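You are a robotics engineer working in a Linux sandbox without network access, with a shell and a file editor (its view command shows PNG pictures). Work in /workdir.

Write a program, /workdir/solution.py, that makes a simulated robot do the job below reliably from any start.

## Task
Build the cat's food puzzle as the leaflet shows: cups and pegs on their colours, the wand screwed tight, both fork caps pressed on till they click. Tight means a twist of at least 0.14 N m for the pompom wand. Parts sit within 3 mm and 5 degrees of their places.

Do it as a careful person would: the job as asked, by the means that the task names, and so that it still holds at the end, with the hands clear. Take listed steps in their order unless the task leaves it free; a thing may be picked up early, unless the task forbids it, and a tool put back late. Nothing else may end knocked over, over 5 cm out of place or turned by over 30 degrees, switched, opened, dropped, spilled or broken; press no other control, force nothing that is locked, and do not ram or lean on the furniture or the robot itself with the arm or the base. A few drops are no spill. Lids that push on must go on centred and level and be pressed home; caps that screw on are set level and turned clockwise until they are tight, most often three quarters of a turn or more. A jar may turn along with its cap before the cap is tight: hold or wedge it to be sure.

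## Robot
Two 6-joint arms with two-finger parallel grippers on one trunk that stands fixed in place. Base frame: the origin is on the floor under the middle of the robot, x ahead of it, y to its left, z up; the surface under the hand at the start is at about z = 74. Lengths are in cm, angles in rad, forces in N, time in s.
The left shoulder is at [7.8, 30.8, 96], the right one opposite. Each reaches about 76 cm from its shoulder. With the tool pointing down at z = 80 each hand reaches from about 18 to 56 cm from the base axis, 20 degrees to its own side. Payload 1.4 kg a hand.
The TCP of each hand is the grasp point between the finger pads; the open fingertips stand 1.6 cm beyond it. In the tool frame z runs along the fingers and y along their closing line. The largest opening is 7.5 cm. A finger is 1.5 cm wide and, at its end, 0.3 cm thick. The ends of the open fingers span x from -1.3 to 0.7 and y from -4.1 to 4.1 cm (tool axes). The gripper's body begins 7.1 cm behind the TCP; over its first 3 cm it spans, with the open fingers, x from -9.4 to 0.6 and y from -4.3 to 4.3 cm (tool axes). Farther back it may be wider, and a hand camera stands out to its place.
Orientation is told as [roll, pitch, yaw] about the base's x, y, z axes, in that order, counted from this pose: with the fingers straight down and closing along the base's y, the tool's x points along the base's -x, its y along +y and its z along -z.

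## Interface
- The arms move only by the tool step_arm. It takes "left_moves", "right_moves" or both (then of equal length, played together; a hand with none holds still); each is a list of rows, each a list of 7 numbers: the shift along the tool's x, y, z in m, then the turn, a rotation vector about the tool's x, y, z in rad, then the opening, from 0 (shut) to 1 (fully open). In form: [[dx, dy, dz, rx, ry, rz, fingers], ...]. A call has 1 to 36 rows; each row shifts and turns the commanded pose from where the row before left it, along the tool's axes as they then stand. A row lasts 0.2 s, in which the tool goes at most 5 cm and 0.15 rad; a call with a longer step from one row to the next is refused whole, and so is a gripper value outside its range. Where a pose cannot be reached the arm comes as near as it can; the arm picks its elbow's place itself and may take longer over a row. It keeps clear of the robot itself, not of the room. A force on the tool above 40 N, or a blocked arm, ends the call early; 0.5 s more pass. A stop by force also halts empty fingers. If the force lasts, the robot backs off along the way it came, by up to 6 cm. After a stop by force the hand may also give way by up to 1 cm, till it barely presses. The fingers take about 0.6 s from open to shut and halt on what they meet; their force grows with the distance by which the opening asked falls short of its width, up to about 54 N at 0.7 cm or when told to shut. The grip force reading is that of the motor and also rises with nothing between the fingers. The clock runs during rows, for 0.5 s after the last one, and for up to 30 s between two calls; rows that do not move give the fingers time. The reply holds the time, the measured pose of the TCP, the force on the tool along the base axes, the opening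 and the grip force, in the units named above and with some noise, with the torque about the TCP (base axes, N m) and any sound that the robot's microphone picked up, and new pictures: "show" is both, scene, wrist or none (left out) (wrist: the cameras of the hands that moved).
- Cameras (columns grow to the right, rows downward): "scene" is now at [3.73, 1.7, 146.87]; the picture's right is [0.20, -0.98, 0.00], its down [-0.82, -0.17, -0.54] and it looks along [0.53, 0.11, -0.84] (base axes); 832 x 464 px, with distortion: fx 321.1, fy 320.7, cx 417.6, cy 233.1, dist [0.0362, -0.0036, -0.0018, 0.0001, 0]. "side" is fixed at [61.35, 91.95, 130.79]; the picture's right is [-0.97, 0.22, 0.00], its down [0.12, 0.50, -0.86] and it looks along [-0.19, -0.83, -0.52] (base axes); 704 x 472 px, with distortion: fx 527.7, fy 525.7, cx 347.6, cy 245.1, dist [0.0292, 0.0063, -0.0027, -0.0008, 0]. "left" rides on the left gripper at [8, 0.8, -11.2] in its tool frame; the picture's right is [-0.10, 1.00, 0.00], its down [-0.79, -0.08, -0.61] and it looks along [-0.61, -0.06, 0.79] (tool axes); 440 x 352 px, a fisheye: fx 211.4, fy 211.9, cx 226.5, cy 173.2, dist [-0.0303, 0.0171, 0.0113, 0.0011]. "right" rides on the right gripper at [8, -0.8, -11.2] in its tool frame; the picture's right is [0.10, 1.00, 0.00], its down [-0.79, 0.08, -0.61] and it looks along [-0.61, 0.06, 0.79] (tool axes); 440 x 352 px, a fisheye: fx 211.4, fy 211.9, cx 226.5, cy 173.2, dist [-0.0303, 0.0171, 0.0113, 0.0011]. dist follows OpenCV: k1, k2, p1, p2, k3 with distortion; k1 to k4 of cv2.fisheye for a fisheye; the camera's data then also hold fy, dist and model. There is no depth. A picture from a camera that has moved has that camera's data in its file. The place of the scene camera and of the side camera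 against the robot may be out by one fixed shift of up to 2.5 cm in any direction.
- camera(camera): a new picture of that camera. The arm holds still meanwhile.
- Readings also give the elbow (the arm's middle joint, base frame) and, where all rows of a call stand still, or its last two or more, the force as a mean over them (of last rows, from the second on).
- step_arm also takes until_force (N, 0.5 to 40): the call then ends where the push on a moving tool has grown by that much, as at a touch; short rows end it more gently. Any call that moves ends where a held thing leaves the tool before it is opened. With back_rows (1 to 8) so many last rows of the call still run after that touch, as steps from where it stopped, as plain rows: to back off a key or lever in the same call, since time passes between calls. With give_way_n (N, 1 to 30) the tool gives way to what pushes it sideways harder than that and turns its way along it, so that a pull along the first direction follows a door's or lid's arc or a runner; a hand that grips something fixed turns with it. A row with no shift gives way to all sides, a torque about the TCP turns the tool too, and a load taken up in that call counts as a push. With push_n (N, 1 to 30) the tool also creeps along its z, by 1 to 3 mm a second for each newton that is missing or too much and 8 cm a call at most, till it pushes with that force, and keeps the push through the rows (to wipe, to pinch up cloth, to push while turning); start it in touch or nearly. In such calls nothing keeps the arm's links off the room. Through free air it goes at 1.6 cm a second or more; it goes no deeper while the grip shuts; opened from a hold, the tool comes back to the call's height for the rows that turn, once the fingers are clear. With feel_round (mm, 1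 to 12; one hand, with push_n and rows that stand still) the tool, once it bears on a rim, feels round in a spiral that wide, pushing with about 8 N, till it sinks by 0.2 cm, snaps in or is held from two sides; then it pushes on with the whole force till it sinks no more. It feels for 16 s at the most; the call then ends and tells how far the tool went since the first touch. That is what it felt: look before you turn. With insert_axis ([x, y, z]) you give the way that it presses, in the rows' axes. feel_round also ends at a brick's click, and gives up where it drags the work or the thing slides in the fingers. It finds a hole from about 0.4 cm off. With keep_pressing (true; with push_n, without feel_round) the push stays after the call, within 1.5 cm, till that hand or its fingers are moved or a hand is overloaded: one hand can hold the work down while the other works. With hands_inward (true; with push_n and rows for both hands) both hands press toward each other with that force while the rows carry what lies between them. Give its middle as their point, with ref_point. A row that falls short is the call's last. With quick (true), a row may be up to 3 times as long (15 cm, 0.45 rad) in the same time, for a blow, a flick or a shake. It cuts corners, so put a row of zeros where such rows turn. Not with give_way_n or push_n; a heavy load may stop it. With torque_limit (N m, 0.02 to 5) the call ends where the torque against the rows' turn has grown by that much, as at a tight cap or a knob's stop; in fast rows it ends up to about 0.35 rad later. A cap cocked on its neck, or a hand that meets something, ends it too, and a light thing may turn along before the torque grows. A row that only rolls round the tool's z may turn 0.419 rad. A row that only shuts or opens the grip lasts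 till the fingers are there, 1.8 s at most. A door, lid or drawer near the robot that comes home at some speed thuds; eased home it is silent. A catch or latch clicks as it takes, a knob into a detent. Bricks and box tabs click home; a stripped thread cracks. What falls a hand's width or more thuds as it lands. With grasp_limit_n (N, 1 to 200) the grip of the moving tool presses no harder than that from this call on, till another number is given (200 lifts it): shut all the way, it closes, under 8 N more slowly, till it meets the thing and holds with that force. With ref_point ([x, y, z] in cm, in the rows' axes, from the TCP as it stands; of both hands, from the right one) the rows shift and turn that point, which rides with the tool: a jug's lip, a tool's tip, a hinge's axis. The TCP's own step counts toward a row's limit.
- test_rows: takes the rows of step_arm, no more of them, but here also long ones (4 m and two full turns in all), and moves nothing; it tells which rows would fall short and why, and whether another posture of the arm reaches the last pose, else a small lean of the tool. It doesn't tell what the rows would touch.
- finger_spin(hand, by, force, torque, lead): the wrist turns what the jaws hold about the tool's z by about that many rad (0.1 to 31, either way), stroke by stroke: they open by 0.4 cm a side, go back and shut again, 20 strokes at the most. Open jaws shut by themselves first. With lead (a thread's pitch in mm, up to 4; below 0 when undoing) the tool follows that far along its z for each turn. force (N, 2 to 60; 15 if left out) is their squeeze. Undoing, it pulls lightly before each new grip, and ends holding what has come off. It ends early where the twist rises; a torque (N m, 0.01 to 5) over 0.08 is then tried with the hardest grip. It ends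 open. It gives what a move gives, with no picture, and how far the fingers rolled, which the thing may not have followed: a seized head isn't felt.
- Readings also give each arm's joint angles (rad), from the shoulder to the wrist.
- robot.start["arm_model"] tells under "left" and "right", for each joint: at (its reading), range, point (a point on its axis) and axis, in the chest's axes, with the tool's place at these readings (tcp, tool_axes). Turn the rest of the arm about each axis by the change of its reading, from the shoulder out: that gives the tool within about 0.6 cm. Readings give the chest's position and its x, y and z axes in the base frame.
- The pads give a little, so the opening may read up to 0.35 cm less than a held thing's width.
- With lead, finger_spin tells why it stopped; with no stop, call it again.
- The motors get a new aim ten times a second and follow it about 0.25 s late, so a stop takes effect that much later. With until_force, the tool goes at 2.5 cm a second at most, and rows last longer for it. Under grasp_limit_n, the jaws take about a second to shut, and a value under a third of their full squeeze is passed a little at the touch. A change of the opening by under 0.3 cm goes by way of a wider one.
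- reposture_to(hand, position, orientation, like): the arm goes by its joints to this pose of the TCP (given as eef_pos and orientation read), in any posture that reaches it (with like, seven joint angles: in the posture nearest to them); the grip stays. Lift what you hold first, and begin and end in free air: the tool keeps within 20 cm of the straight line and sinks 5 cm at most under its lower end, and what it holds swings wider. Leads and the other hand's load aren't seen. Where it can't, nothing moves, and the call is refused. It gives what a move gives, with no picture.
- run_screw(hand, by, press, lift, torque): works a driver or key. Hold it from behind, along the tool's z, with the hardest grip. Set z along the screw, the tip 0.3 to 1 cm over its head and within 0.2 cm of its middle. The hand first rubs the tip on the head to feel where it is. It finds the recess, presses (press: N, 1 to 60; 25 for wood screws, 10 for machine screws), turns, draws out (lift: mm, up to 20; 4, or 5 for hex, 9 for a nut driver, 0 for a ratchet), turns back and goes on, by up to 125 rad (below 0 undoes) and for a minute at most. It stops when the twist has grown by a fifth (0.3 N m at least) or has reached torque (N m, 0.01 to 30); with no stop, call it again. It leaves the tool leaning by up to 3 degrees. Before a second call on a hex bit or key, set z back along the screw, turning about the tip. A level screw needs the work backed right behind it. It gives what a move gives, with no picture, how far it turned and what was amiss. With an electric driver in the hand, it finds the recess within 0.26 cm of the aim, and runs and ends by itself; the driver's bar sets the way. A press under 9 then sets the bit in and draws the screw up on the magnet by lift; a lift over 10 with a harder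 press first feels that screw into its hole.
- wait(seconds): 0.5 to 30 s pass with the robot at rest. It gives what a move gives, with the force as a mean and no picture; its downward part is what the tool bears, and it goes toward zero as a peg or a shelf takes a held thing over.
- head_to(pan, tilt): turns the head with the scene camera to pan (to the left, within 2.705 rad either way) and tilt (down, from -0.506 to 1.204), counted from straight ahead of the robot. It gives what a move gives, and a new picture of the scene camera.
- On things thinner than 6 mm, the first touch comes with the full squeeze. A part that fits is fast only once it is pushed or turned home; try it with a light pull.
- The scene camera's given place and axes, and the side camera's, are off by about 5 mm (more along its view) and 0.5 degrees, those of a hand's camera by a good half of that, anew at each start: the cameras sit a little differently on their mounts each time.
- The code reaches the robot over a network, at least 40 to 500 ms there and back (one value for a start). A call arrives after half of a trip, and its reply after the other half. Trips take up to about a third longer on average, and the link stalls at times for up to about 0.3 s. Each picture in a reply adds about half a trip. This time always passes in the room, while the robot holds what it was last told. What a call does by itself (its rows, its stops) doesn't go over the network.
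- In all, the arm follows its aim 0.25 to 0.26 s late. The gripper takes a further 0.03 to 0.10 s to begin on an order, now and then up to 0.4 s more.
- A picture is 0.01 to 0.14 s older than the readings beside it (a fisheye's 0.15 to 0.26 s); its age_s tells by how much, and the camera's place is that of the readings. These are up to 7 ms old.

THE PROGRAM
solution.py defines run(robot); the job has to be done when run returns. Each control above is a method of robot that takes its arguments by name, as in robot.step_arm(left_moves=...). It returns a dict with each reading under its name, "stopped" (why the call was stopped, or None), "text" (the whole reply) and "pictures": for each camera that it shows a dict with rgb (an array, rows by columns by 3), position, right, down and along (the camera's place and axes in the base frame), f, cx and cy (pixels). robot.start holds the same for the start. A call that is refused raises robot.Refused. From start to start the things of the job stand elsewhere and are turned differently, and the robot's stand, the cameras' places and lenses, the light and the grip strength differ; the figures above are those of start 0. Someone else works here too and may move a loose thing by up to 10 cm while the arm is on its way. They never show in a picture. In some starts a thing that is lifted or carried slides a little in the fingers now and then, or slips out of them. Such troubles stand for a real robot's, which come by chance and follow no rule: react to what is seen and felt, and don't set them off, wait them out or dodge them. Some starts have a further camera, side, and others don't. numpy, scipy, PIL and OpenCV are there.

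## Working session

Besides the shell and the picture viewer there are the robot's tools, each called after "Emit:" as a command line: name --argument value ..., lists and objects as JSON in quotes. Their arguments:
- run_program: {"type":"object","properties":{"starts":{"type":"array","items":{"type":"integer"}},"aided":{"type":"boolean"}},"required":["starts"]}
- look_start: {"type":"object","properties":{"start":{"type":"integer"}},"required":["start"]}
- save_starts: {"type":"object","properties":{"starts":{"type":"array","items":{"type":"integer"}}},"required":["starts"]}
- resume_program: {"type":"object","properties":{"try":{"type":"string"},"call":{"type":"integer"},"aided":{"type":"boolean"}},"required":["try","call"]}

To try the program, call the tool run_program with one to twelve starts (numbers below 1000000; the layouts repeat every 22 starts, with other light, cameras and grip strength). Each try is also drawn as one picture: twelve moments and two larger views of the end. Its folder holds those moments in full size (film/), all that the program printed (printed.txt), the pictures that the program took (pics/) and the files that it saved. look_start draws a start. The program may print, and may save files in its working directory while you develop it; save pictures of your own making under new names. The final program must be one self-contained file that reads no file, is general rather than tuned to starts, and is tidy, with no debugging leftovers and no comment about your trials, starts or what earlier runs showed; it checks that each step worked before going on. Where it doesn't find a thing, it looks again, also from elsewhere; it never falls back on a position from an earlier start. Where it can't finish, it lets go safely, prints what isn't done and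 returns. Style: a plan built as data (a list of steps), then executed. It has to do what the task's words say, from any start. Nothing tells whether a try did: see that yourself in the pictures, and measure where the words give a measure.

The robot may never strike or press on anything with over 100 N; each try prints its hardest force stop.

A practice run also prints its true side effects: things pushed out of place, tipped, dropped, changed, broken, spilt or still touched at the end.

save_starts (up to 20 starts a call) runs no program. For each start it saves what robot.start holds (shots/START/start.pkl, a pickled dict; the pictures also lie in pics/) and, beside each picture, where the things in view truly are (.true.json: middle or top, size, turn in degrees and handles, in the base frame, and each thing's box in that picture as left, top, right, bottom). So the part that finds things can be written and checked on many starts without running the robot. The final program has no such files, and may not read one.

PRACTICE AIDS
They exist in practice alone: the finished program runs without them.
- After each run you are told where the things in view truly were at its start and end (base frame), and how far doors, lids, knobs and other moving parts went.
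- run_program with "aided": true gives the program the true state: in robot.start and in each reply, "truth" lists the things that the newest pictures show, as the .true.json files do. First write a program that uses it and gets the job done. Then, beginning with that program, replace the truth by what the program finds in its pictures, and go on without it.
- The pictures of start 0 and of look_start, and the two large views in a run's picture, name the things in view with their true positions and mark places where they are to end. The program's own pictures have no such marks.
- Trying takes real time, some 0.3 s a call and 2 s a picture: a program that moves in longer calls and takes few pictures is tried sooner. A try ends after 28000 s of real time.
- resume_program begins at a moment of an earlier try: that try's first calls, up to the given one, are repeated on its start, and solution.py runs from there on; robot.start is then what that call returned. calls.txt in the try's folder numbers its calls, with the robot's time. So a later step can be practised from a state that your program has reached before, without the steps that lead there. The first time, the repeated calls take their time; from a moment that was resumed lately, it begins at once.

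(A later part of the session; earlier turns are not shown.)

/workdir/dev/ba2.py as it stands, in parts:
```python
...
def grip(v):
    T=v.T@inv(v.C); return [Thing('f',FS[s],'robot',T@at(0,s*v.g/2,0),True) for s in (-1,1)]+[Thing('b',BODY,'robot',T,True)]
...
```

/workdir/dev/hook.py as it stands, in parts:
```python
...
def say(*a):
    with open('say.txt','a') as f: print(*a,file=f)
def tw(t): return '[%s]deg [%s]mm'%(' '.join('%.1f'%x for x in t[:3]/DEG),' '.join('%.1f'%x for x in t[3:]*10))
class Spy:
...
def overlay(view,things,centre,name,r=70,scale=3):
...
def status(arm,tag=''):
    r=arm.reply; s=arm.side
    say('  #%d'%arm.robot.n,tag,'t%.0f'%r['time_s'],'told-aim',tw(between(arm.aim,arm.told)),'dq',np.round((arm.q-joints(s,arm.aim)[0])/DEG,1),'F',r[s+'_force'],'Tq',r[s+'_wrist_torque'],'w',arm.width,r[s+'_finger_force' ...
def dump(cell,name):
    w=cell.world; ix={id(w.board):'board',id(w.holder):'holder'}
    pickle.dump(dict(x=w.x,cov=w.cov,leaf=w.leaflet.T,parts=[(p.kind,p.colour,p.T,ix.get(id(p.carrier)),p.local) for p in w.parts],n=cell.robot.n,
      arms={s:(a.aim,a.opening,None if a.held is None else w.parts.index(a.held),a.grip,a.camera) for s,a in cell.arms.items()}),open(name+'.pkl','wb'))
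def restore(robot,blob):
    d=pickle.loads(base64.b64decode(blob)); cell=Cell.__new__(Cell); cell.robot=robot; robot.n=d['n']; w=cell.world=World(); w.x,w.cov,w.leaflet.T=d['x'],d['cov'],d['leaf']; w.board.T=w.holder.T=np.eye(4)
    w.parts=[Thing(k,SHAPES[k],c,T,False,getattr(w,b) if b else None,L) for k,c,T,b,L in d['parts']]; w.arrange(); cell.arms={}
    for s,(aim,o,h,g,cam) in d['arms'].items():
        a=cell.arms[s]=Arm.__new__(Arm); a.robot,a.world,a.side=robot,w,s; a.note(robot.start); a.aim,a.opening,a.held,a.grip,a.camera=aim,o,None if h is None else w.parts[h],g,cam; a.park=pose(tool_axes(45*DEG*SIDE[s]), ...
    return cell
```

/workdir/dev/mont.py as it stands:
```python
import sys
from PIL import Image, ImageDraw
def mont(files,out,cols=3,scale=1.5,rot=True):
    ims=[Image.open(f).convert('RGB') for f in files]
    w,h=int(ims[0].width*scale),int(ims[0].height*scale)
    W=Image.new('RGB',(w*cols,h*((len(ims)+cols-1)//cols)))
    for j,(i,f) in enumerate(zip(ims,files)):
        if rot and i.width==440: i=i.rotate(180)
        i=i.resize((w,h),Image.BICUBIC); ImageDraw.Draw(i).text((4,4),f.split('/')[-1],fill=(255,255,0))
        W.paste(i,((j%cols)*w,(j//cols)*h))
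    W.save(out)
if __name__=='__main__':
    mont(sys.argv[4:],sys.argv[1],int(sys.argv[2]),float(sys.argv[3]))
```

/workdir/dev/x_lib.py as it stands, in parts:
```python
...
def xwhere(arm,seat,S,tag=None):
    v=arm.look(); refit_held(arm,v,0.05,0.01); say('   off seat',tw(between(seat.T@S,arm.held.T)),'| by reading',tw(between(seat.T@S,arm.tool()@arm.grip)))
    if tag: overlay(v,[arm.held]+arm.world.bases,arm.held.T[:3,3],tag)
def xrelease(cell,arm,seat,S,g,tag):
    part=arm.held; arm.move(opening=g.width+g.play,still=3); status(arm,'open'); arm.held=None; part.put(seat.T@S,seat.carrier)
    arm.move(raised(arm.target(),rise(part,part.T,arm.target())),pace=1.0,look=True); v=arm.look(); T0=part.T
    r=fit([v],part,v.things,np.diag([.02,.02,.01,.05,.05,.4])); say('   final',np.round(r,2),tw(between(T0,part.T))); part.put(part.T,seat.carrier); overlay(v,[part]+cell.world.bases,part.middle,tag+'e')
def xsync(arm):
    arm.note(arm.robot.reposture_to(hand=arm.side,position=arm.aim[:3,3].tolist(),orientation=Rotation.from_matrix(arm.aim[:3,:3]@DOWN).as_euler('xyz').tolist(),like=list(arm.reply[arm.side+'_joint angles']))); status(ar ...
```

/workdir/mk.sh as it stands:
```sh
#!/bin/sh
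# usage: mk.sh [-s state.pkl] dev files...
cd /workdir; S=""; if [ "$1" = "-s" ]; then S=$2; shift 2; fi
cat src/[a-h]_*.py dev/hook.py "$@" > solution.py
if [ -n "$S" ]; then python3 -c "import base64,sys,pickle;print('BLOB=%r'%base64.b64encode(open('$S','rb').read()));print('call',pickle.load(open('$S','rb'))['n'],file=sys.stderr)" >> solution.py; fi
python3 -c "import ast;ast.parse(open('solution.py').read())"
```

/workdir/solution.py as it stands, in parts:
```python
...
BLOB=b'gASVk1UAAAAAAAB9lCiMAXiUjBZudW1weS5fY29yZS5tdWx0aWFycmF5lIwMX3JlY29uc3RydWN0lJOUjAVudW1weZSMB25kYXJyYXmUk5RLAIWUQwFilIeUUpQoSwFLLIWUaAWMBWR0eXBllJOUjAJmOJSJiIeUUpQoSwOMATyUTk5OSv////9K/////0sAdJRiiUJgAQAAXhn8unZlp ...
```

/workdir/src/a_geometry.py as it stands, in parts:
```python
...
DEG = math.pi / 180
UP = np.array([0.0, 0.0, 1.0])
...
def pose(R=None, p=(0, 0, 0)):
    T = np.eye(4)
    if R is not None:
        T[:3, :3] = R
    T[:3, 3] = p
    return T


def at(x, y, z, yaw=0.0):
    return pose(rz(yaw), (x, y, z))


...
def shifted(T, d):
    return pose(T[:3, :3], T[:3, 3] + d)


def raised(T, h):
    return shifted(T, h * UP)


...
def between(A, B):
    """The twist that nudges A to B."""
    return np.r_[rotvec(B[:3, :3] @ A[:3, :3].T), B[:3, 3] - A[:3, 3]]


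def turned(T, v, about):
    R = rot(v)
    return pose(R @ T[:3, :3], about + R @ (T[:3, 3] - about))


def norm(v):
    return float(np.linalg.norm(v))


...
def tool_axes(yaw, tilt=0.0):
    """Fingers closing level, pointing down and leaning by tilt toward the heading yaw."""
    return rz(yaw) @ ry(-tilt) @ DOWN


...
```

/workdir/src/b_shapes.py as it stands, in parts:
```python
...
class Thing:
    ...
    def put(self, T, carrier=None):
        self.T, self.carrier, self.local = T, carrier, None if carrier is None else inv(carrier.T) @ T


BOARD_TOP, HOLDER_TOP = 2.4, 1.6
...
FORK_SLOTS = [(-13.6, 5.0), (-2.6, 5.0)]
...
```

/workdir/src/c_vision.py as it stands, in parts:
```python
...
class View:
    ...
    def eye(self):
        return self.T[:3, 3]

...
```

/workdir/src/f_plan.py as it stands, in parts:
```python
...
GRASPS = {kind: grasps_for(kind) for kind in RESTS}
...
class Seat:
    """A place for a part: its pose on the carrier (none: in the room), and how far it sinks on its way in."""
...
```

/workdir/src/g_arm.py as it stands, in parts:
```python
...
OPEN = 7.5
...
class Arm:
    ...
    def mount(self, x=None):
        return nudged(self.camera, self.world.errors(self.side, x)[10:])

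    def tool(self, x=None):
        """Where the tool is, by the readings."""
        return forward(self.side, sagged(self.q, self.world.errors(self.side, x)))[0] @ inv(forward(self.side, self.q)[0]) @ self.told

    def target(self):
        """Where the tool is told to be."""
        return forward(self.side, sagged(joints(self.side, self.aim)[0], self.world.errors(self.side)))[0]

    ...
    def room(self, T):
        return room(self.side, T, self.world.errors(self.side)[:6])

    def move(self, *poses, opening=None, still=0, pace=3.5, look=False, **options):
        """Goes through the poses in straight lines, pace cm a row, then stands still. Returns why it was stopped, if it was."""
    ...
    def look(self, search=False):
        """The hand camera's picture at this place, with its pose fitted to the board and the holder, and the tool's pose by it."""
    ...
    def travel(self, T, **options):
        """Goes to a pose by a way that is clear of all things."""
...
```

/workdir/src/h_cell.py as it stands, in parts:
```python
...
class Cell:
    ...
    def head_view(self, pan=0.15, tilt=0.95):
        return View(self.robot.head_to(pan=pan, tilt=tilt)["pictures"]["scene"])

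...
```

Emit:
resume_program --try "012_start9" --call 138

```text
start 9: the program ran to its end; ended at 595 s after 51 calls; force stops 0; side effects: cb hood1 is still touched; picture: runs/013_start9/film.png
truly, at the start (base frame, cm): puzzle board middle [47.0, 5.7, 75.6], turned 170.0 degrees; treat cup middle [21.9, 22.3, 75.5], turned -97.0 degrees; cup lid middle [53.5, 24.8, 75.5], turned 125.0 degrees; treat cup middle [22.2, 36.0, 75.5], turned -3.0 degrees; cup lid middle [51.1, 40.5, 75.5], turned 34.0 degrees; treat cup middle [43.4, 31.3, 75.5], turned 55.0 degrees; cup lid middle [74.1, 36.0, 75.5], turned -109.0 degrees; wavy fence middle [44.0, -12.9, 76.6], turned -99.0 degrees; wavy fence middle [43.3, -16.8, 76.6], turned -99.0 degrees; wavy fence middle [42.7, -20.8, 76.6], turned -99.0 degrees; tall peg middle [56.4, -17.2, 77.9], turned -99.0 degrees; tall peg middle [52.4, -14.2, 77.9], turned -99.0 degrees; tall peg middle [50.9, -23.3, 77.9], turned -99.0 degrees; short peg middle [32.6, -28.3, 74.8], turned -103.0 degrees; short peg middle [59.9, -43.0, 76.2], turned -89.0 degrees; drum fork middle [41.9, -25.7, 78.1], turned -99.0 degrees
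truly, at the end (base frame, cm): puzzle board middle [47.0, 5.7, 75.6], turned 170.0 degrees; treat cup middle [21.9, 22.3, 75.5], turned -97.0 degrees; cup lid middle [53.5, 24.8, 75.5], turned 125.0 degrees; treat cup middle [22.2, 36.0, 75.5], turned -3.0 degrees; cup lid middle [51.1, 40.5, 75.5], turned 34.0 degrees; treat cup middle [43.4, 31.3, 75.5], turned 55.0 degrees; cup lid middle [74.1, 36.0, 75.5], turned -109.0 degrees; wavy fence middle [44.0, -12.9, 76.6], turned -99.0 degrees; wavy fence middle [43.3, -16.8, 76.6], turned -99.0 degrees; wavy fence middle [42.7, -20.8, 76.6], turned -99.0 degrees; tall peg middle [56.4, -17.2, 77.9], turned -99.0 degrees; tall peg middle [52.4, -14.2, 77.9], turned -99.0 degrees; tall peg middle [50.9, -23.3, 77.9], turned -99.0 degrees; short peg middle [32.6, -28.3, 74.8], turned -103.0 degrees; short peg middle [59.9, -43.0, 76.2], turned -89.0 degrees; drum fork middle [48.8, 0.3, 78.9], turned -10.0 degrees
```

```bash
cd /workdir; grep -v -E ' pre | hover |^   err|^   part|^   held' runs/013_start9/say.txt | cut -c1-400 | sed 's/ dq \[[^]]*\]//'; python3 dev/mont.py v/m.png 4 0.9 runs/013_start9/o_*.jpg
```

```text
  #139 feel t469 told-aim [0.0 0.0 0.0]deg [0.0 0.0 0.0]mm F [-0.8, -0.7, 1.8] Tq [-0.01, 0.05, -0.02] w 0.97 32.7 STOP stopped in row 3 (right hand): it sank and bears again, or is held from two sides; the commanded pose is now the measured one the right tool went since the first touch: [0.08, -0.07, -1.31]
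     off [0.6 -1.2 0.0]deg [-1.6 2.1 -8.2]mm
   off seat [0.3 -1.2 -0.4]deg [0.4 -0.3 -9.5]mm | by reading [0.5 -1.2 -0.0]deg [-1.5 2.1 -8.2]mm
  #141 open t472 told-aim [-0.0 -0.1 -0.0]deg [0.4 -0.2 -0.3]mm F [-0.8, -0.3, -0.9] Tq [0.05, -0.02, 0.0] w 2.65 0.0 
   final [ 0.82 54.  ] [-0.4 -0.0 1.0]deg [-0.3 0.2 -2.2]mm
  #143 sync t475 told-aim [-0.1 0.2 0.1]deg [-0.1 0.2 -1.5]mm F [-0.9, -1.5, 0.1] Tq [0.01, -0.03, 0.0] w 2.65 0.1 
  #145 parked t485 told-aim [0.2 -0.2 0.3]deg [0.7 0.2 -0.4]mm F [1.0, -0.3, 1.1] Tq [0.0, -0.02, 0.01] w 2.65 0.1 
PICK drum left tilt 37 [37.85 56.75 76.32] room 5.5
  #150 shut t503 told-aim [0.0 -0.2 0.2]deg [0.4 -0.2 -0.7]mm F [-0.2, -0.4, 0.5] Tq [0.0, -0.03, 0.0] w 4.88 31.9 
  #151 up t506 told-aim [-0.2 -0.0 0.2]deg [0.4 -0.0 -2.1]mm F [0.4, -0.3, -0.8] Tq [0.03, 0.01, -0.02] w 4.88 32.0 
PLACE cost 0.4 [53.6  -2.74 80.98] room 5.6
  #158 down t530 told-aim [0.0 0.3 0.4]deg [-0.2 1.8 0.5]mm F [-0.5, 0.5, -0.6] Tq [-0.01, -0.03, 0.0] w 4.91 31.4 
     off [-0.0 -0.0 0.4]deg [1.1 1.3 20.4]mm
  #159 down t531 told-aim [0.0 0.3 0.4]deg [0.2 2.0 1.9]mm F [-0.1, 0.7, 0.1] Tq [0.02, 0.01, 0.01] w 4.91 30.8 
     off [-0.0 -0.0 0.4]deg [1.6 1.5 18.7]mm
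  #160 down t533 told-aim [0.0 0.3 0.4]deg [-0.4 1.4 2.3]mm F [0.6, 0.2, -0.7] Tq [-0.03, 0.01, -0.01] w 4.91 31.4 
     off [-0.0 -0.0 0.4]deg [1.0 0.9 16.1]mm
  #161 down t534 told-aim [0.0 0.3 0.4]deg [-0.5 1.8 1.1]mm F [-1.6, 0.0, -0.4] Tq [0.0, -0.01, 0.01] w 4.91 31.7 
     off [-0.1 -0.0 0.4]deg [0.9 1.3 11.9]mm
  #162 down t536 told-aim [0.0 0.3 0.4]deg [-0.4 1.5 2.2]mm F [0.5, -0.9, -0.6] Tq [-0.03, 0.0, 0.0] w 4.91 30.9 
     off [-0.1 -0.0 0.4]deg [1.0 1.0 10.0]mm
  #163 down t537 told-aim [0.0 0.3 0.3]deg [-0.8 1.5 1.5]mm F [-1.5, 0.3, -0.9] Tq [0.04, 0.01, 0.0] w 4.91 31.5 
     off [-0.0 -0.0 0.3]deg [0.6 1.1 6.3]mm
  #164 down t538 told-aim [0.0 0.3 0.4]deg [-0.2 1.7 1.4]mm F [-0.2, -0.1, -0.6] Tq [0.01, 0.01, 0.01] w 4.91 31.4 
     off [-0.1 -0.0 0.4]deg [1.1 1.2 3.2]mm
  #165 down t540 told-aim [0.0 0.3 0.4]deg [-0.4 2.3 1.7]mm F [-0.1, 0.5, -1.7] Tq [0.01, 0.02, 0.01] w 4.91 31.1 
     off [-0.1 -0.0 0.4]deg [1.0 1.8 0.4]mm
  #166 down t541 told-aim [-0.1 0.2 0.3]deg [0.0 1.4 2.7]mm F [-1.2, 0.6, 1.4] Tq [0.04, 0.13, 0.01] w 4.91 30.9 
     off [-0.2 -0.1 0.3]deg [1.4 0.9 -1.6]mm
  #167 down t543 told-aim [-0.2 -0.2 0.3]deg [1.1 0.7 4.8]mm F [0.0, 0.0, 4.3] Tq [0.01, 0.14, 0.01] w 4.91 31.1 
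     off [-0.3 -0.5 0.2]deg [2.4 0.2 -2.4]mm
   off seat [-0.4 -0.5 0.1]deg [2.9 -0.6 -0.9]mm | by reading [-0.3 -0.4 0.2]deg [2.5 -0.0 -2.0]mm
  #169 ease t546 told-aim [0.2 0.2 0.2]deg [0.7 1.6 1.4]mm F [-1.1, 0.3, -0.3] Tq [0.0, -0.01, -0.01] w 4.91 30.9 
  #170 open t547 told-aim [-0.1 -0.3 0.2]deg [1.2 0.7 1.9]mm F [0.0, 0.1, -0.8] Tq [-0.01, 0.01, 0.02] w 6.49 0.1 
   final [ 0.57 64.  ] [0.3 0.6 0.1]deg [0.1 0.4 -1.2]mm
PICK cap left tilt 20 [59.18 35.45 75.9 ] room 0.8
  #176 shut t567 told-aim [-0.1 -0.3 0.0]deg [0.6 0.9 0.9]mm F [0.0, 0.5, -0.9] Tq [-0.05, -0.01, 0.01] w 4.16 26.5 
  #177 up t569 told-aim [-0.1 -0.2 0.1]deg [-0.1 1.0 -0.7]mm F [0.8, -0.5, -0.3] Tq [-0.01, -0.02, 0.02] w 4.16 26.3 
PLACE cost 1.5 [47.95 -1.18 83.36] room 2.8
  #183 down t586 told-aim [0.1 0.1 0.0]deg [0.7 1.8 2.9]mm F [-0.8, 0.8, -0.2] Tq [0.0, 0.03, -0.02] w 4.16 25.7 
     off [0.2 0.1 -0.3]deg [-1.9 -0.9 11.9]mm
  #184 down t587 told-aim [-0.1 -0.0 0.1]deg [2.1 1.9 3.4]mm F [0.0, 0.0, 0.5] Tq [-0.01, 0.03, -0.01] w 4.16 26.4 
     off [0.1 0.0 -0.2]deg [-0.5 -1.0 9.3]mm
  #185 down t589 told-aim [-0.2 -0.5 0.1]deg [2.6 1.2 5.0]mm F [0.6, -0.6, 6.5] Tq [0.01, 0.06, 0.01] w 4.16 25.9 
     off [-0.1 -0.4 -0.2]deg [0.1 -1.8 7.9]mm
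  #186 down t590 told-aim [-0.3 -0.7 0.1]deg [3.2 0.7 7.2]mm F [0.0, -0.5, 7.4] Tq [0.06, 0.03, 0.02] w 4.16 26.4 
     off [-0.1 -0.6 -0.2]deg [0.8 -2.3 7.1]mm
  #187 down t592 told-aim [-0.3 -0.8 0.1]deg [3.8 0.8 10.0]mm F [0.9, -1.2, 11.7] Tq [0.11, 0.06, 0.01] w 4.16 26.0 
     off [-0.2 -0.8 -0.2]deg [1.4 -2.2 6.9]mm
  #188 down t593 told-aim [-0.5 -1.3 0.2]deg [4.5 0.7 12.1]mm F [0.7, 0.1, 13.2] Tq [0.1, 0.08, 0.02] w 4.16 26.5 
     off [-0.4 -1.2 -0.1]deg [2.2 -2.4 6.1]mm
   off seat [-0.5 -1.5 -0.0]deg [3.7 -2.3 8.4]mm | by reading [-0.4 -1.3 -0.1]deg [2.5 -2.5 6.3]mm
```

View /workdir/v/m.png

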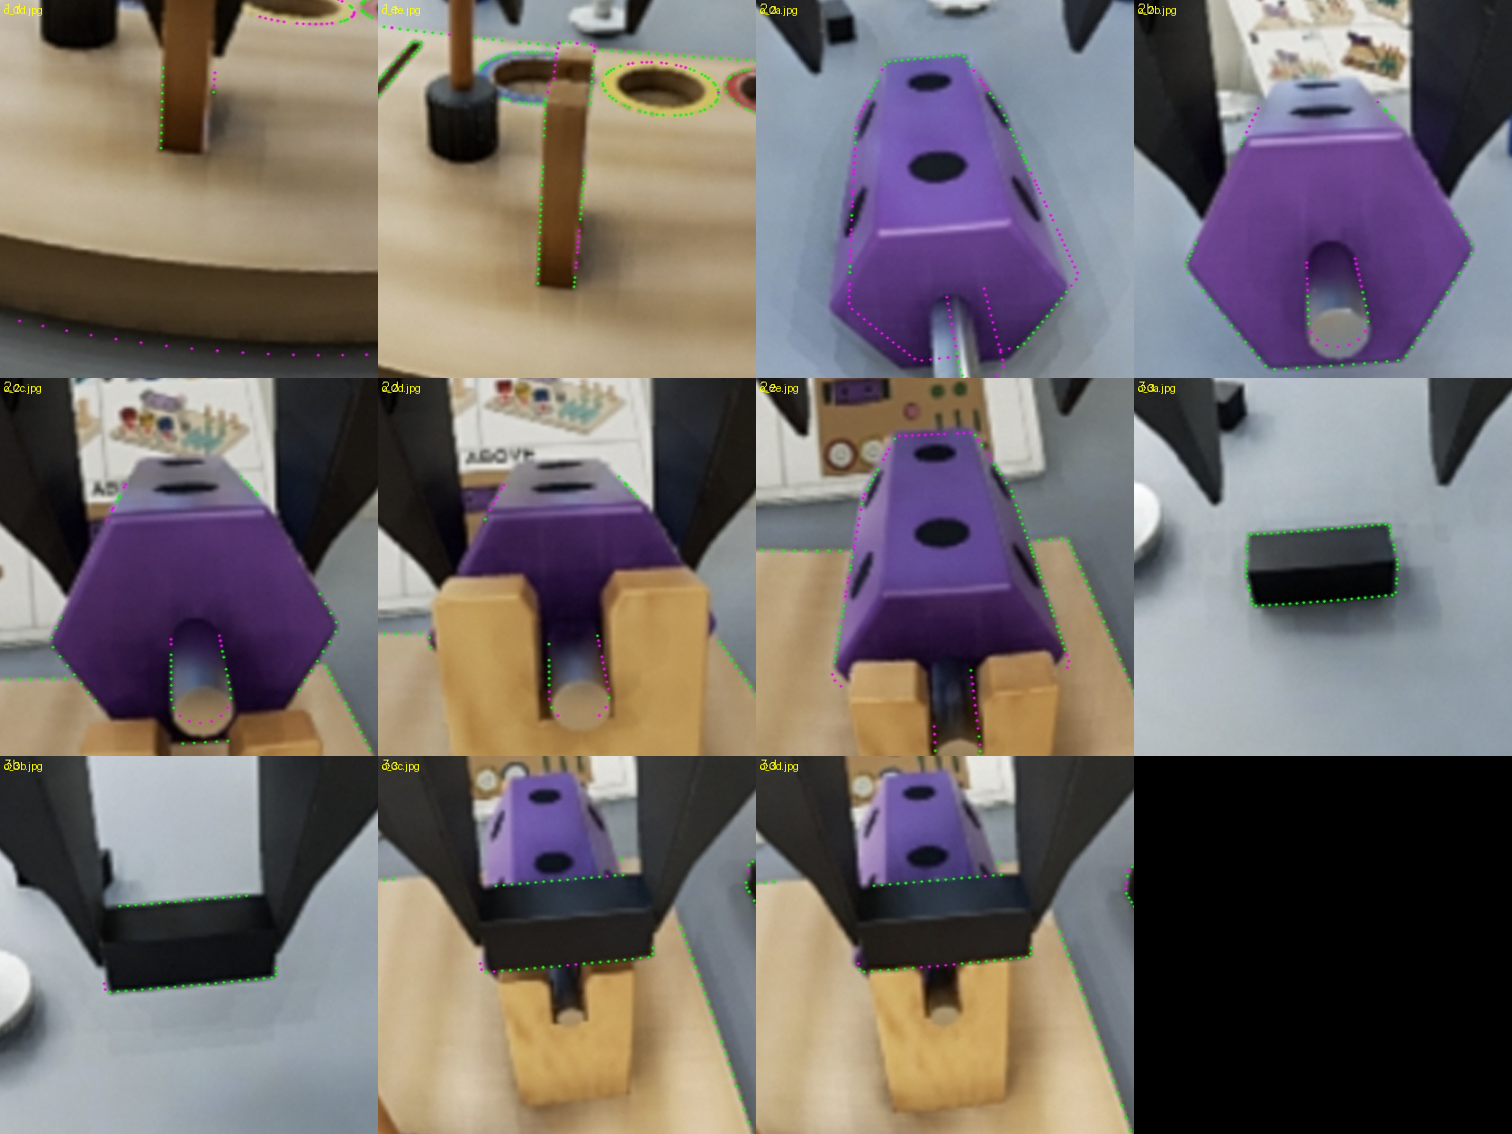

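```bash
cd /workdir
cat > dev/x5.py <<'EOF'
def run(robot):
    cell=restore(Spy(robot),BLOB); W=cell.world; B=BOARD_TOP
    try:
        arm=cell.arms['left']; part=arm.held; seat=Seat(at(*FORK_SLOTS[1],B-1.2+6.6),W.board,1.2); g=GRASPS['cap'][0]
        S=min([np.eye(4),at(0,0,0,math.pi)],key=lambda S:norm(between(seat.T@S,part.T)[:3]))
        z=lambda: say('     off',tw(between(seat.T@S,arm.tool()@arm.grip)))
        down=lambda:(-UP@arm.aim[:3,:3]).tolist()
        arm.move(still=3,grasp_limit_n=200); status(arm,'grip')
        arm.move(still=3,push_n=9,feel_round=5,insert_axis=down()); status(arm,'feel'); z()
        xwhere(arm,seat,S,'d0'); dump(cell,'felt')
        for j in range(10):
            arm.move(raised(arm.target(),-0.3),pace=0.15,still=2); status(arm,'down'); z()
            if arm.reply[arm.side+'_force'][2]>30 or 'click' in arm.reply['text']: break
        xwhere(arm,seat,S,'d1')
        arm.move(arm.tool(),pace=0.3,still=2); status(arm,'ease')
        xrelease(cell,arm,seat,S,g,'r'); part.put(seat.T@S,W.board); xsync(arm); dump(cell,'capped')
        T0=arm.target(); about=part.middle
        for a,h,b in ((0,0,3),(-30,0,0),(30,0,0),(60,0,0)):
            T=shifted(turned(T0,UP*a*DEG,about),[-b*.6,b*.6,h])
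            if arm.room(T)>0.3: arm.move(T,look=True); v=arm.look(); overlay(v,[part]+W.parts[1:3],part.T[:3,3],'v%d'%a,r=50,scale=4)
    except Exception: say(traceback.format_exc())
EOF
./mk.sh -s runs/013_start9/hover3.pkl dev/x_lib.py dev/x5.py
```

```text
call 182
```

Emit:
resume_program --try "013_start9" --call 182

```text
start 9: the program ran to its end; ended at 635 s after 21 calls; force stops 0; side effects: none; picture: runs/014_start9/film.png
truly, at the start (base frame, cm): puzzle board middle [47.0, 5.7, 75.6], turned 170.0 degrees; treat cup middle [21.9, 22.3, 75.5], turned -97.0 degrees; cup lid middle [53.5, 24.8, 75.5], turned 125.0 degrees; treat cup middle [22.2, 36.0, 75.5], turned -3.0 degrees; cup lid middle [51.1, 40.5, 75.5], turned 34.0 degrees; treat cup middle [43.4, 31.3, 75.5], turned 55.0 degrees; cup lid middle [74.1, 36.0, 75.5], turned -109.0 degrees; wavy fence middle [44.0, -12.9, 76.6], turned -99.0 degrees; wavy fence middle [43.3, -16.8, 76.6], turned -99.0 degrees; wavy fence middle [42.7, -20.8, 76.6], turned -99.0 degrees; tall peg middle [56.4, -17.2, 77.9], turned -99.0 degrees; tall peg middle [52.4, -14.2, 77.9], turned -99.0 degrees; tall peg middle [50.9, -23.3, 77.9], turned -99.0 degrees; short peg middle [32.6, -28.3, 74.8], turned -103.0 degrees; short peg middle [59.9, -43.0, 76.2], turned -89.0 degrees; drum fork middle [41.9, -25.7, 78.1], turned -99.0 degrees
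truly, at the end (base frame, cm): puzzle board middle [47.0, 5.7, 75.6], turned 170.0 degrees; treat cup middle [21.9, 22.3, 75.5], turned -97.0 degrees; cup lid middle [53.5, 24.8, 75.5], turned 125.0 degrees; treat cup middle [22.2, 36.0, 75.5], turned -3.0 degrees; cup lid middle [51.1, 40.5, 75.5], turned 34.0 degrees; treat cup middle [43.4, 31.3, 75.5], turned 55.0 degrees; cup lid middle [74.1, 36.0, 75.5], turned -109.0 degrees; wavy fence middle [44.0, -12.9, 76.6], turned -99.0 degrees; wavy fence middle [43.3, -16.8, 76.6], turned -99.0 degrees; wavy fence middle [42.7, -20.8, 76.6], turned -99.0 degrees; tall peg middle [56.4, -17.2, 77.9], turned -99.0 degrees; tall peg middle [52.4, -14.2, 77.9], turned -99.0 degrees; tall peg middle [50.9, -23.3, 77.9], turned -99.0 degrees; short peg middle [32.6, -28.3, 74.8], turned -103.0 degrees; short peg middle [59.9, -43.0, 76.2], turned -89.0 degrees; drum fork middle [48.6, 0.1, 79.0], turned -10.0 degrees
```

```bash
cd /workdir; grep -v -E ' pre | hover |^   err|^   part|^   held' runs/014_start9/say.txt | cut -c1-450 | sed 's/ dq \[[^]]*\]//'; python3 dev/mont.py v/m.png 4 0.9 runs/014_start9/o_*.jpg
```

```text
  #183 grip t585 told-aim [0.1 -0.0 0.3]deg [0.9 2.5 1.4]mm F [-1.2, 0.7, -1.0] Tq [0.04, -0.02, 0.0] w 4.13 51.2 
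  #184 feel t603 told-aim [1.1 -2.0 -0.0]deg [-0.1 -2.7 -4.6]mm F [0.6, 1.8, 9.3] Tq [0.03, 0.02, -0.03] w 4.13 51.4  the left tool went since the first touch: [-0.2, -0.27, 0.02]
     off [1.1 -2.0 -0.3]deg [-2.5 -5.2 7.6]mm
   off seat [1.2 -2.2 -0.1]deg [-0.6 -3.3 8.9]mm | by reading [1.1 -2.0 -0.3]deg [-2.9 -5.2 7.4]mm
  #186 down t606 told-aim [0.9 -2.1 -0.0]deg [0.3 -3.7 -2.4]mm F [1.5, 0.8, 12.7] Tq [0.03, 0.07, 0.03] w 4.13 51.2 
     off [1.0 -2.1 -0.3]deg [-2.3 -6.0 6.6]mm
  #187 down t607 told-aim [0.8 -2.3 0.0]deg [0.7 -4.2 0.1]mm F [0.0, 0.6, 14.0] Tq [0.06, 0.12, 0.01] w 4.13 51.6 
     off [0.8 -2.3 -0.2]deg [-1.9 -6.6 6.0]mm
  #188 down t608 told-aim [0.6 -2.6 -0.0]deg [1.8 -4.5 2.3]mm F [0.3, 2.1, 16.7] Tq [0.03, 0.14, 0.01] w 4.13 51.3 
     off [0.6 -2.6 -0.3]deg [-0.6 -7.0 5.2]mm
  #189 down t610 told-aim [0.3 -2.9 -0.0]deg [2.4 -5.4 4.8]mm F [-1.0, 2.1, 19.9] Tq [0.03, 0.13, 0.02] w 4.13 51.6 
     off [0.3 -2.9 -0.3]deg [-0.0 -8.0 4.7]mm
  #190 down t611 told-aim [0.1 -3.2 -0.0]deg [3.2 -5.9 7.0]mm F [-1.2, 2.8, 23.2] Tq [0.09, 0.12, -0.02] w 4.13 51.4 
     off [0.1 -3.2 -0.3]deg [0.8 -8.6 3.9]mm
  #191 down t613 told-aim [-0.0 -3.7 0.1]deg [5.1 -7.1 8.9]mm F [-1.7, 2.8, 22.9] Tq [0.09, 0.18, -0.01] w 4.13 51.9 
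     off [-0.0 -3.6 -0.2]deg [2.8 -9.9 2.8]mm
  #192 down t614 told-aim [-0.1 -4.2 0.1]deg [6.9 -8.0 9.8]mm F [-1.1, 2.3, 25.6] Tq [0.2, 0.08, 0.03] w 4.13 51.8 
     off [-0.1 -4.1 -0.2]deg [4.6 -10.9 0.8]mm
  #193 down t616 told-aim [0.0 -4.1 0.1]deg [6.9 -8.0 10.4]mm F [-3.2, 3.9, 26.7] Tq [0.22, 0.16, 0.08] w 4.13 51.5 
     off [0.0 -4.1 -0.2]deg [4.6 -10.9 -1.6]mm
  #194 down t617 told-aim [0.1 -4.0 0.1]deg [6.4 -7.8 10.8]mm F [-2.5, 2.9, 27.9] Tq [0.23, 0.12, 0.06] w 4.13 51.3 
     off [0.0 -4.0 -0.2]deg [4.2 -10.6 -4.3]mm
  #195 down t618 told-aim [0.1 -4.1 0.1]deg [6.4 -7.7 13.0]mm F [-2.8, 2.4, 31.1] Tq [0.23, 0.08, 0.04] w 4.13 51.6 
     off [0.1 -4.1 -0.1]deg [4.2 -10.5 -5.1]mm
   off seat [0.0 -4.1 -0.1]deg [4.3 -10.5 -5.0]mm | by reading [0.0 -4.1 -0.1]deg [4.3 -10.5 -5.0]mm
  #197 ease t623 told-aim [0.9 -3.2 0.2]deg [2.6 -4.3 7.5]mm F [-4.6, 2.8, 24.5] Tq [0.13, 0.12, 0.08] w 4.13 52.2 
  #198 open t624 told-aim [1.6 -1.0 0.1]deg [-4.2 -2.3 -9.9]mm F [0.8, 1.8, 1.0] Tq [0.06, -0.03, 0.02] w 5.63 0.5 
   final [0.03 2.  ] [-0.0 0.0 0.0]deg [0.0 -0.0 0.8]mm
  #200 sync t627 told-aim [0.1 -0.2 0.2]deg [-0.4 -0.2 -2.1]mm F [0.7, -0.1, -0.3] Tq [-0.01, 0.0, 0.02] w 5.63 0.1 
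```

View /workdir/v/m.png

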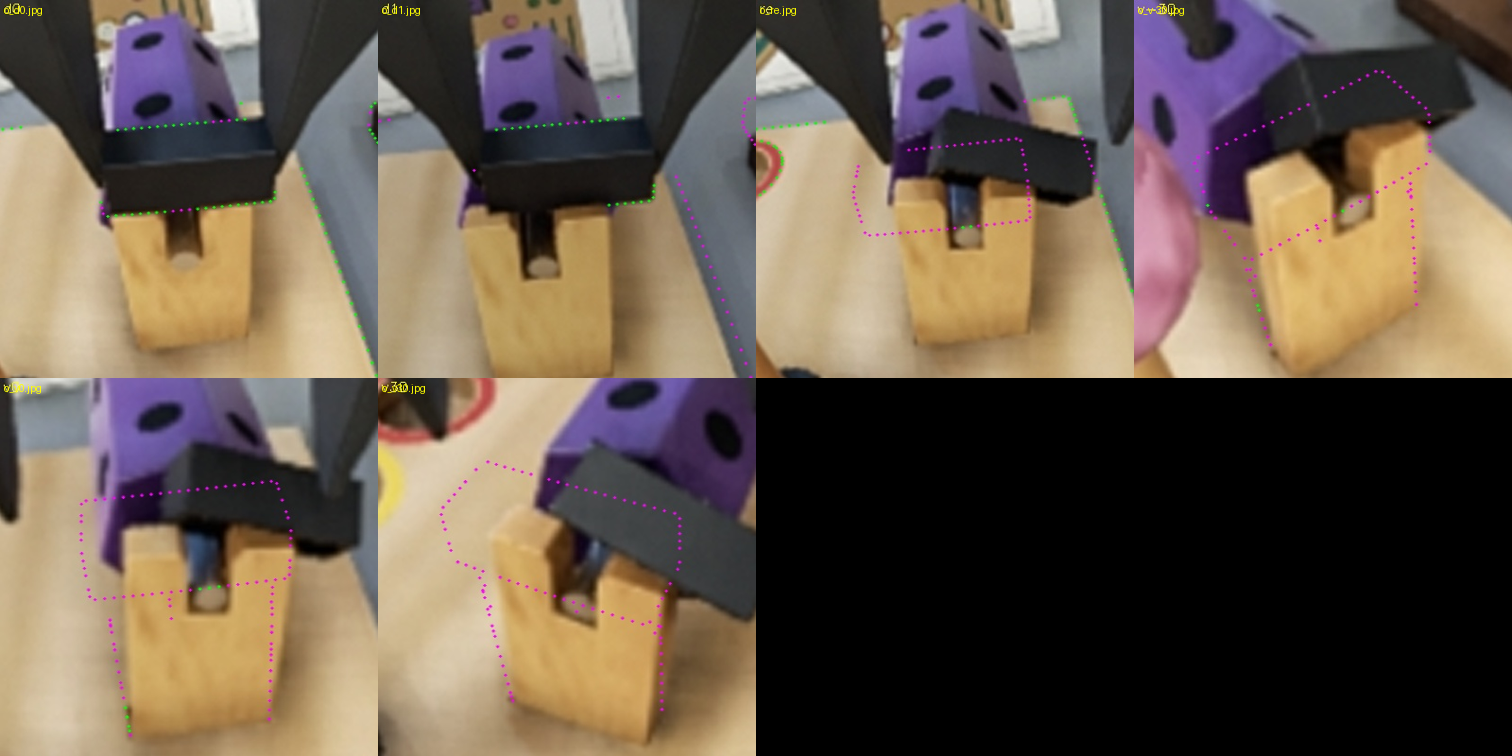

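```bash
cd /workdir && ls runs/014_start9/pics | grep png | tr '\n' ' '; python3 - <<'EOF'
import cv2,numpy as np,glob
ims=[]
for f in ['runs/014_start9/o_re.jpg','runs/014_start9/o_v-30.jpg','runs/014_start9/o_v0.jpg','runs/014_start9/o_v30.jpg','runs/013_start9/o_3b.jpg','runs/013_start9/o_3a.jpg']:
    im=cv2.imread(f).astype(float); im=255*np.clip(im/90,0,1)**0.6; ims.append(cv2.resize(im,(600,600)).astype(np.uint8))
cv2.imwrite('v/a.png',np.vstack([np.hstack(ims[:3]),np.hstack(ims[3:])]))
EOF
ls runs/00[3-6]*/ | head -60; cat dev/e4.py
```

```text
229_left.png 232_left.png 244_left.png 247_left.png 249_left.png 250_left.png 251_left.png runs/003_start0/:
calls.txt
film
film.png
log.pkl
pics
printed.txt
solution.py

runs/004_start10/:
calls.txt
film
film.png
log.pkl
pics
printed.txt
solution.py

runs/004_start22/:
calls.txt
film
film.png
log.pkl
pics
printed.txt
solution.py

runs/004_start44/:
calls.txt
film
film.png
log.pkl
pics
printed.txt
solution.py

runs/005_start22/:
calls.txt
film
film.png
log.pkl
pics
printed.txt
say.txt
solution.py

runs/006_start14/:
calls.txt
film
film.png
log.pkl
pics
printed.txt
say.txt
solution.py
def run(robot):
    L=Log(robot); l=Hand(L,'left'); r=Hand(L,'right')
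    try:
        D=math.radians
        r.go(pose(tool_R(D(-45),0),[22,-50,99]))
        l.go(pose(tool_R(D(0),0),[35,20,102]))
        x=L.call('head_to',pan=0.1,tilt=0.75); c=x['pictures']['scene']['position']
        p=np.array([33,-3,118.]); ray=p+[0,8,0]-c; ray/=np.linalg.norm(ray)
        z=np.array([0,-1,0.]); z-=ray*(z@ray); z/=np.linalg.norm(z)
        l.go(pose(tool_R(D(-45),D(45)),[36,8,108]))
        for y,gs in ((np.cross(z,ray),(1,0.3,0)),(ray,(0,)),(-ray,(0,)),(-np.cross(z,ray),(1,0))):
            T=pose(np.c_[np.cross(y,z),y,z],p); q,sl=ik('left',T); say(q,sl)
            if np.any(q<LIMITS[:,0]) or np.any(q>LIMITS[:,1]): continue
            l.go(pose(tool_R(D(-90),D(85)),p))
            for g in gs:
                l.go(T,g=g,still=4); L.call('camera',camera='scene')
    finally: L.save()
```

View /workdir/v/a.png

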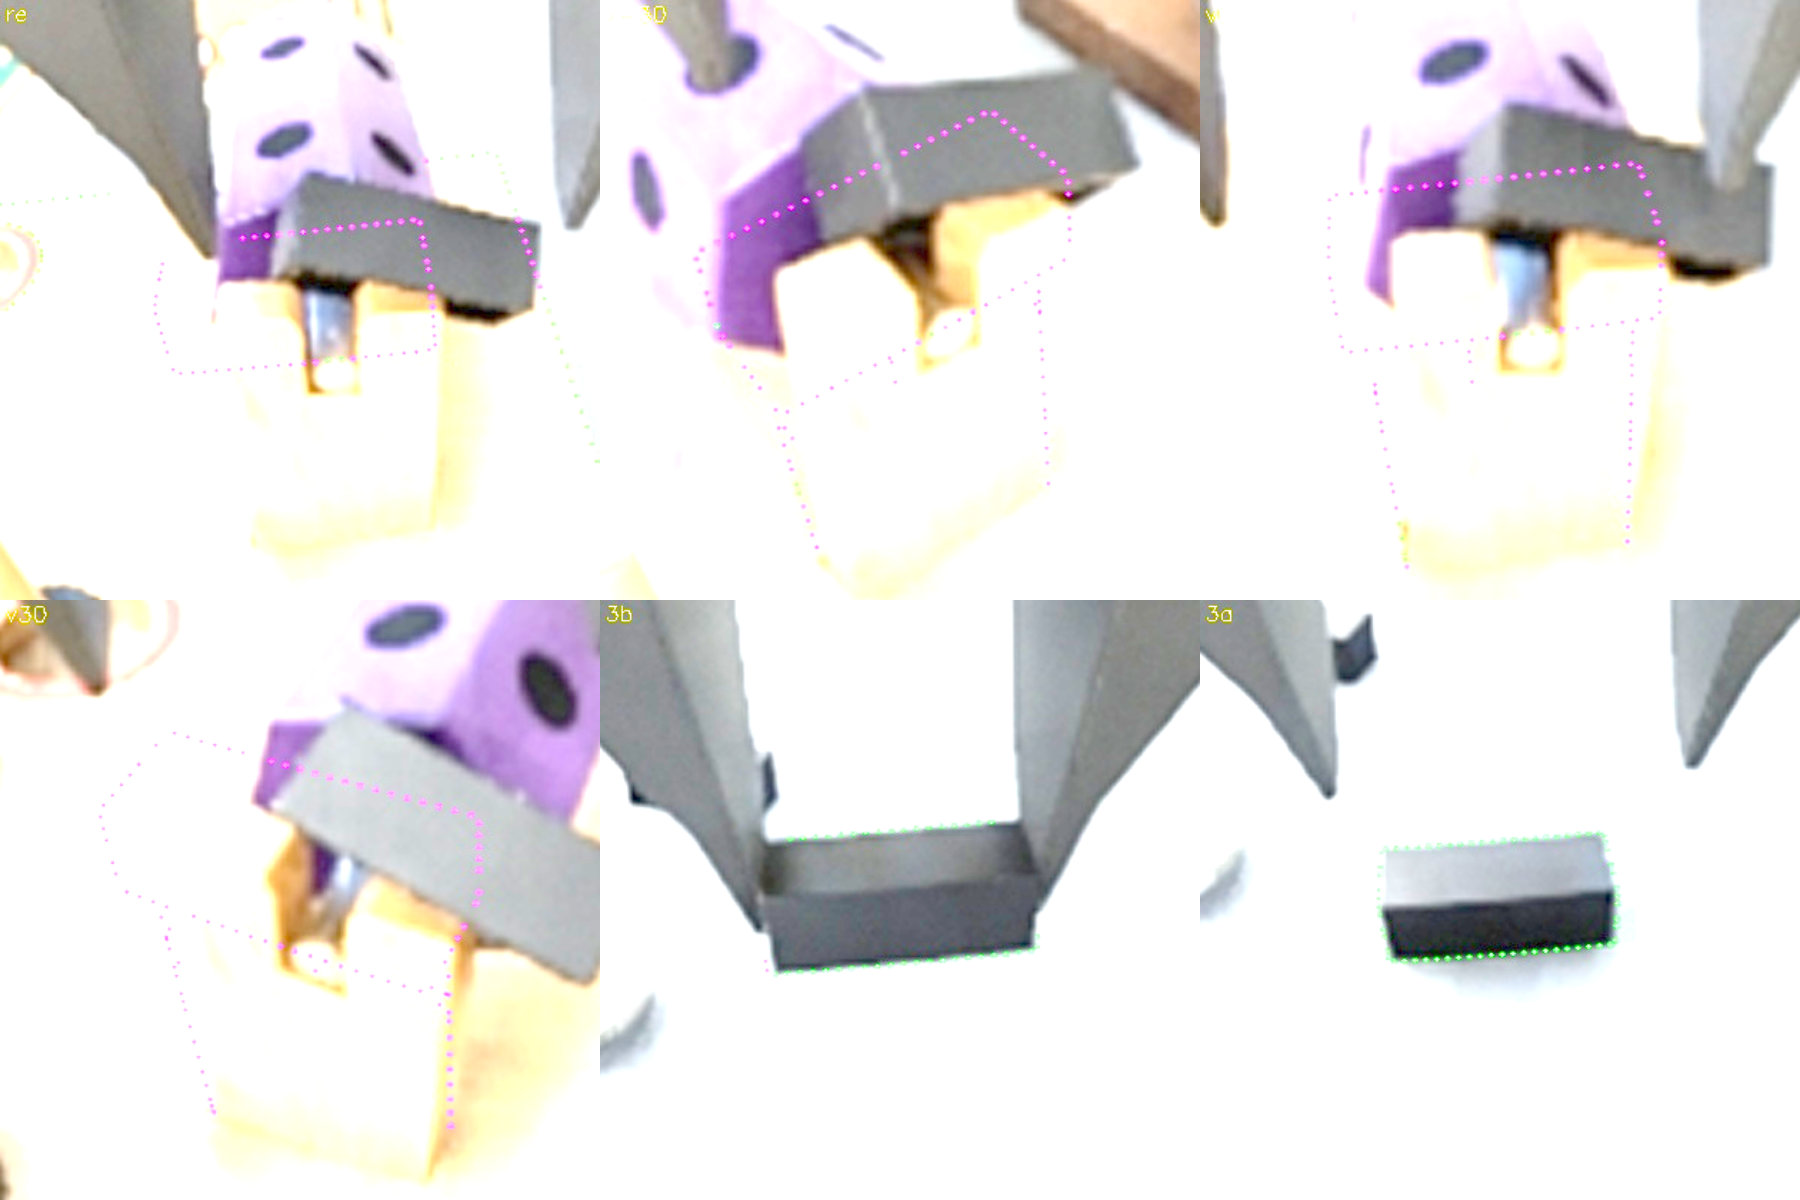

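```bash
cd /workdir
cat > dev/x6.py <<'EOF'
def run(robot):
    cell=restore(Spy(robot),BLOB); W=cell.world; B=BOARD_TOP
    try:
        l=cell.arms['left']; r=cell.arms['right']
        l.move(raised(l.target(),3)); l.travel(pose(tool_axes(-60*DEG,60*DEG),(38,5,100)))
        T=pose(tool_axes(-90*DEG,115*DEG),(30,-2,100)); say(l.room(T)); l.move(T)
        R=pose(tool_axes(90*DEG,50*DEG),(30,-4,108)); say(r.room(R))
        r.travel(shifted(R,[0,-12,0]),opening=OPEN); r.move(R,look=True)
        pickle.dump([(r.reply['pictures']['right'],r.tool()@r.mount(),l.tool()@l.grip)],open('u.pkl','wb'))
        r.move(shifted(R,[3,0,0]),look=True); r.move(shifted(R,[0,-4,-1]),look=True)
        r.move(shifted(R,[0,-16,0])); l.move(pose(tool_axes(-100*DEG,150*DEG),(26,4,118))) if l.room(pose(tool_axes(-100*DEG,150*DEG),(26,4,118)))>0 else say('no')
        cell.head_view(0,0.9)
    except Exception: say(traceback.format_exc())
EOF
./mk.sh -s runs/013_start9/hover3.pkl dev/x_lib.py dev/x6.py
```

```text
call 182
```

Emit:
resume_program --try "013_start9" --call 182

```text
start 9: the program ran to its end; ended at 613 s after 10 calls; force stops 0; side effects: cb hood1 is still touched; picture: runs/015_start9/film.png
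truly, at the start (base frame, cm): puzzle board middle [47.0, 5.7, 75.6], turned 170.0 degrees; treat cup middle [21.9, 22.3, 75.5], turned -97.0 degrees; cup lid middle [53.5, 24.8, 75.5], turned 125.0 degrees; treat cup middle [22.2, 36.0, 75.5], turned -3.0 degrees; cup lid middle [51.1, 40.5, 75.5], turned 34.0 degrees; treat cup middle [43.4, 31.3, 75.5], turned 55.0 degrees; cup lid middle [74.1, 36.0, 75.5], turned -109.0 degrees; wavy fence middle [44.0, -12.9, 76.6], turned -99.0 degrees; wavy fence middle [43.3, -16.8, 76.6], turned -99.0 degrees; wavy fence middle [42.7, -20.8, 76.6], turned -99.0 degrees; tall peg middle [56.4, -17.2, 77.9], turned -99.0 degrees; tall peg middle [52.4, -14.2, 77.9], turned -99.0 degrees; tall peg middle [50.9, -23.3, 77.9], turned -99.0 degrees; short peg middle [32.6, -28.3, 74.8], turned -103.0 degrees; short peg middle [59.9, -43.0, 76.2], turned -89.0 degrees; drum fork middle [41.9, -25.7, 78.1], turned -99.0 degrees
truly, at the end (base frame, cm): puzzle board middle [47.0, 5.7, 75.6], turned 170.0 degrees; treat cup middle [21.9, 22.3, 75.5], turned -97.0 degrees; cup lid middle [53.5, 24.8, 75.5], turned 125.0 degrees; treat cup middle [22.2, 36.0, 75.5], turned -3.0 degrees; cup lid middle [51.1, 40.5, 75.5], turned 34.0 degrees; treat cup middle [43.4, 31.3, 75.5], turned 55.0 degrees; cup lid middle [74.1, 36.0, 75.5], turned -109.0 degrees; wavy fence middle [44.0, -12.9, 76.6], turned -99.0 degrees; wavy fence middle [43.3, -16.8, 76.6], turned -99.0 degrees; wavy fence middle [42.7, -20.8, 76.6], turned -99.0 degrees; tall peg middle [56.4, -17.2, 77.9], turned -99.0 degrees; tall peg middle [52.4, -14.2, 77.9], turned -99.0 degrees; tall peg middle [50.9, -23.3, 77.9], turned -99.0 degrees; short peg middle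 [32.6, -28.3, 74.8], turned -103.0 degrees; short peg middle [59.9, -43.0, 76.2], turned -89.0 degrees; drum fork middle [48.7, 0.3, 78.9], turned -10.0 degrees
```

```bash
cd /workdir && cat runs/015_start9/say.txt; ls runs/015_start9/pics | grep png; python3 - <<'EOF'
import cv2,numpy as np,glob
ims=[]
for f in sorted(glob.glob('runs/015_start9/pics/*.png'))[-4:]:
    im=cv2.imread(f).astype(float); im=255*np.clip(im/160,0,1)**0.55; im=cv2.resize(im,(880,704),interpolation=cv2.INTER_CUBIC).clip(0,255).astype(np.uint8); ims.append(im[::-1,::-1] if 'scene' not in f else im)
cv2.imwrite('v/a.png',np.vstack([np.hstack(ims[:2]),np.hstack(ims[2:])]))
EOF
```

```text
-11.628259136350033
7.947992282414163
no
230_left.png
236_right.png
237_right.png
238_right.png
240_scene.png
```

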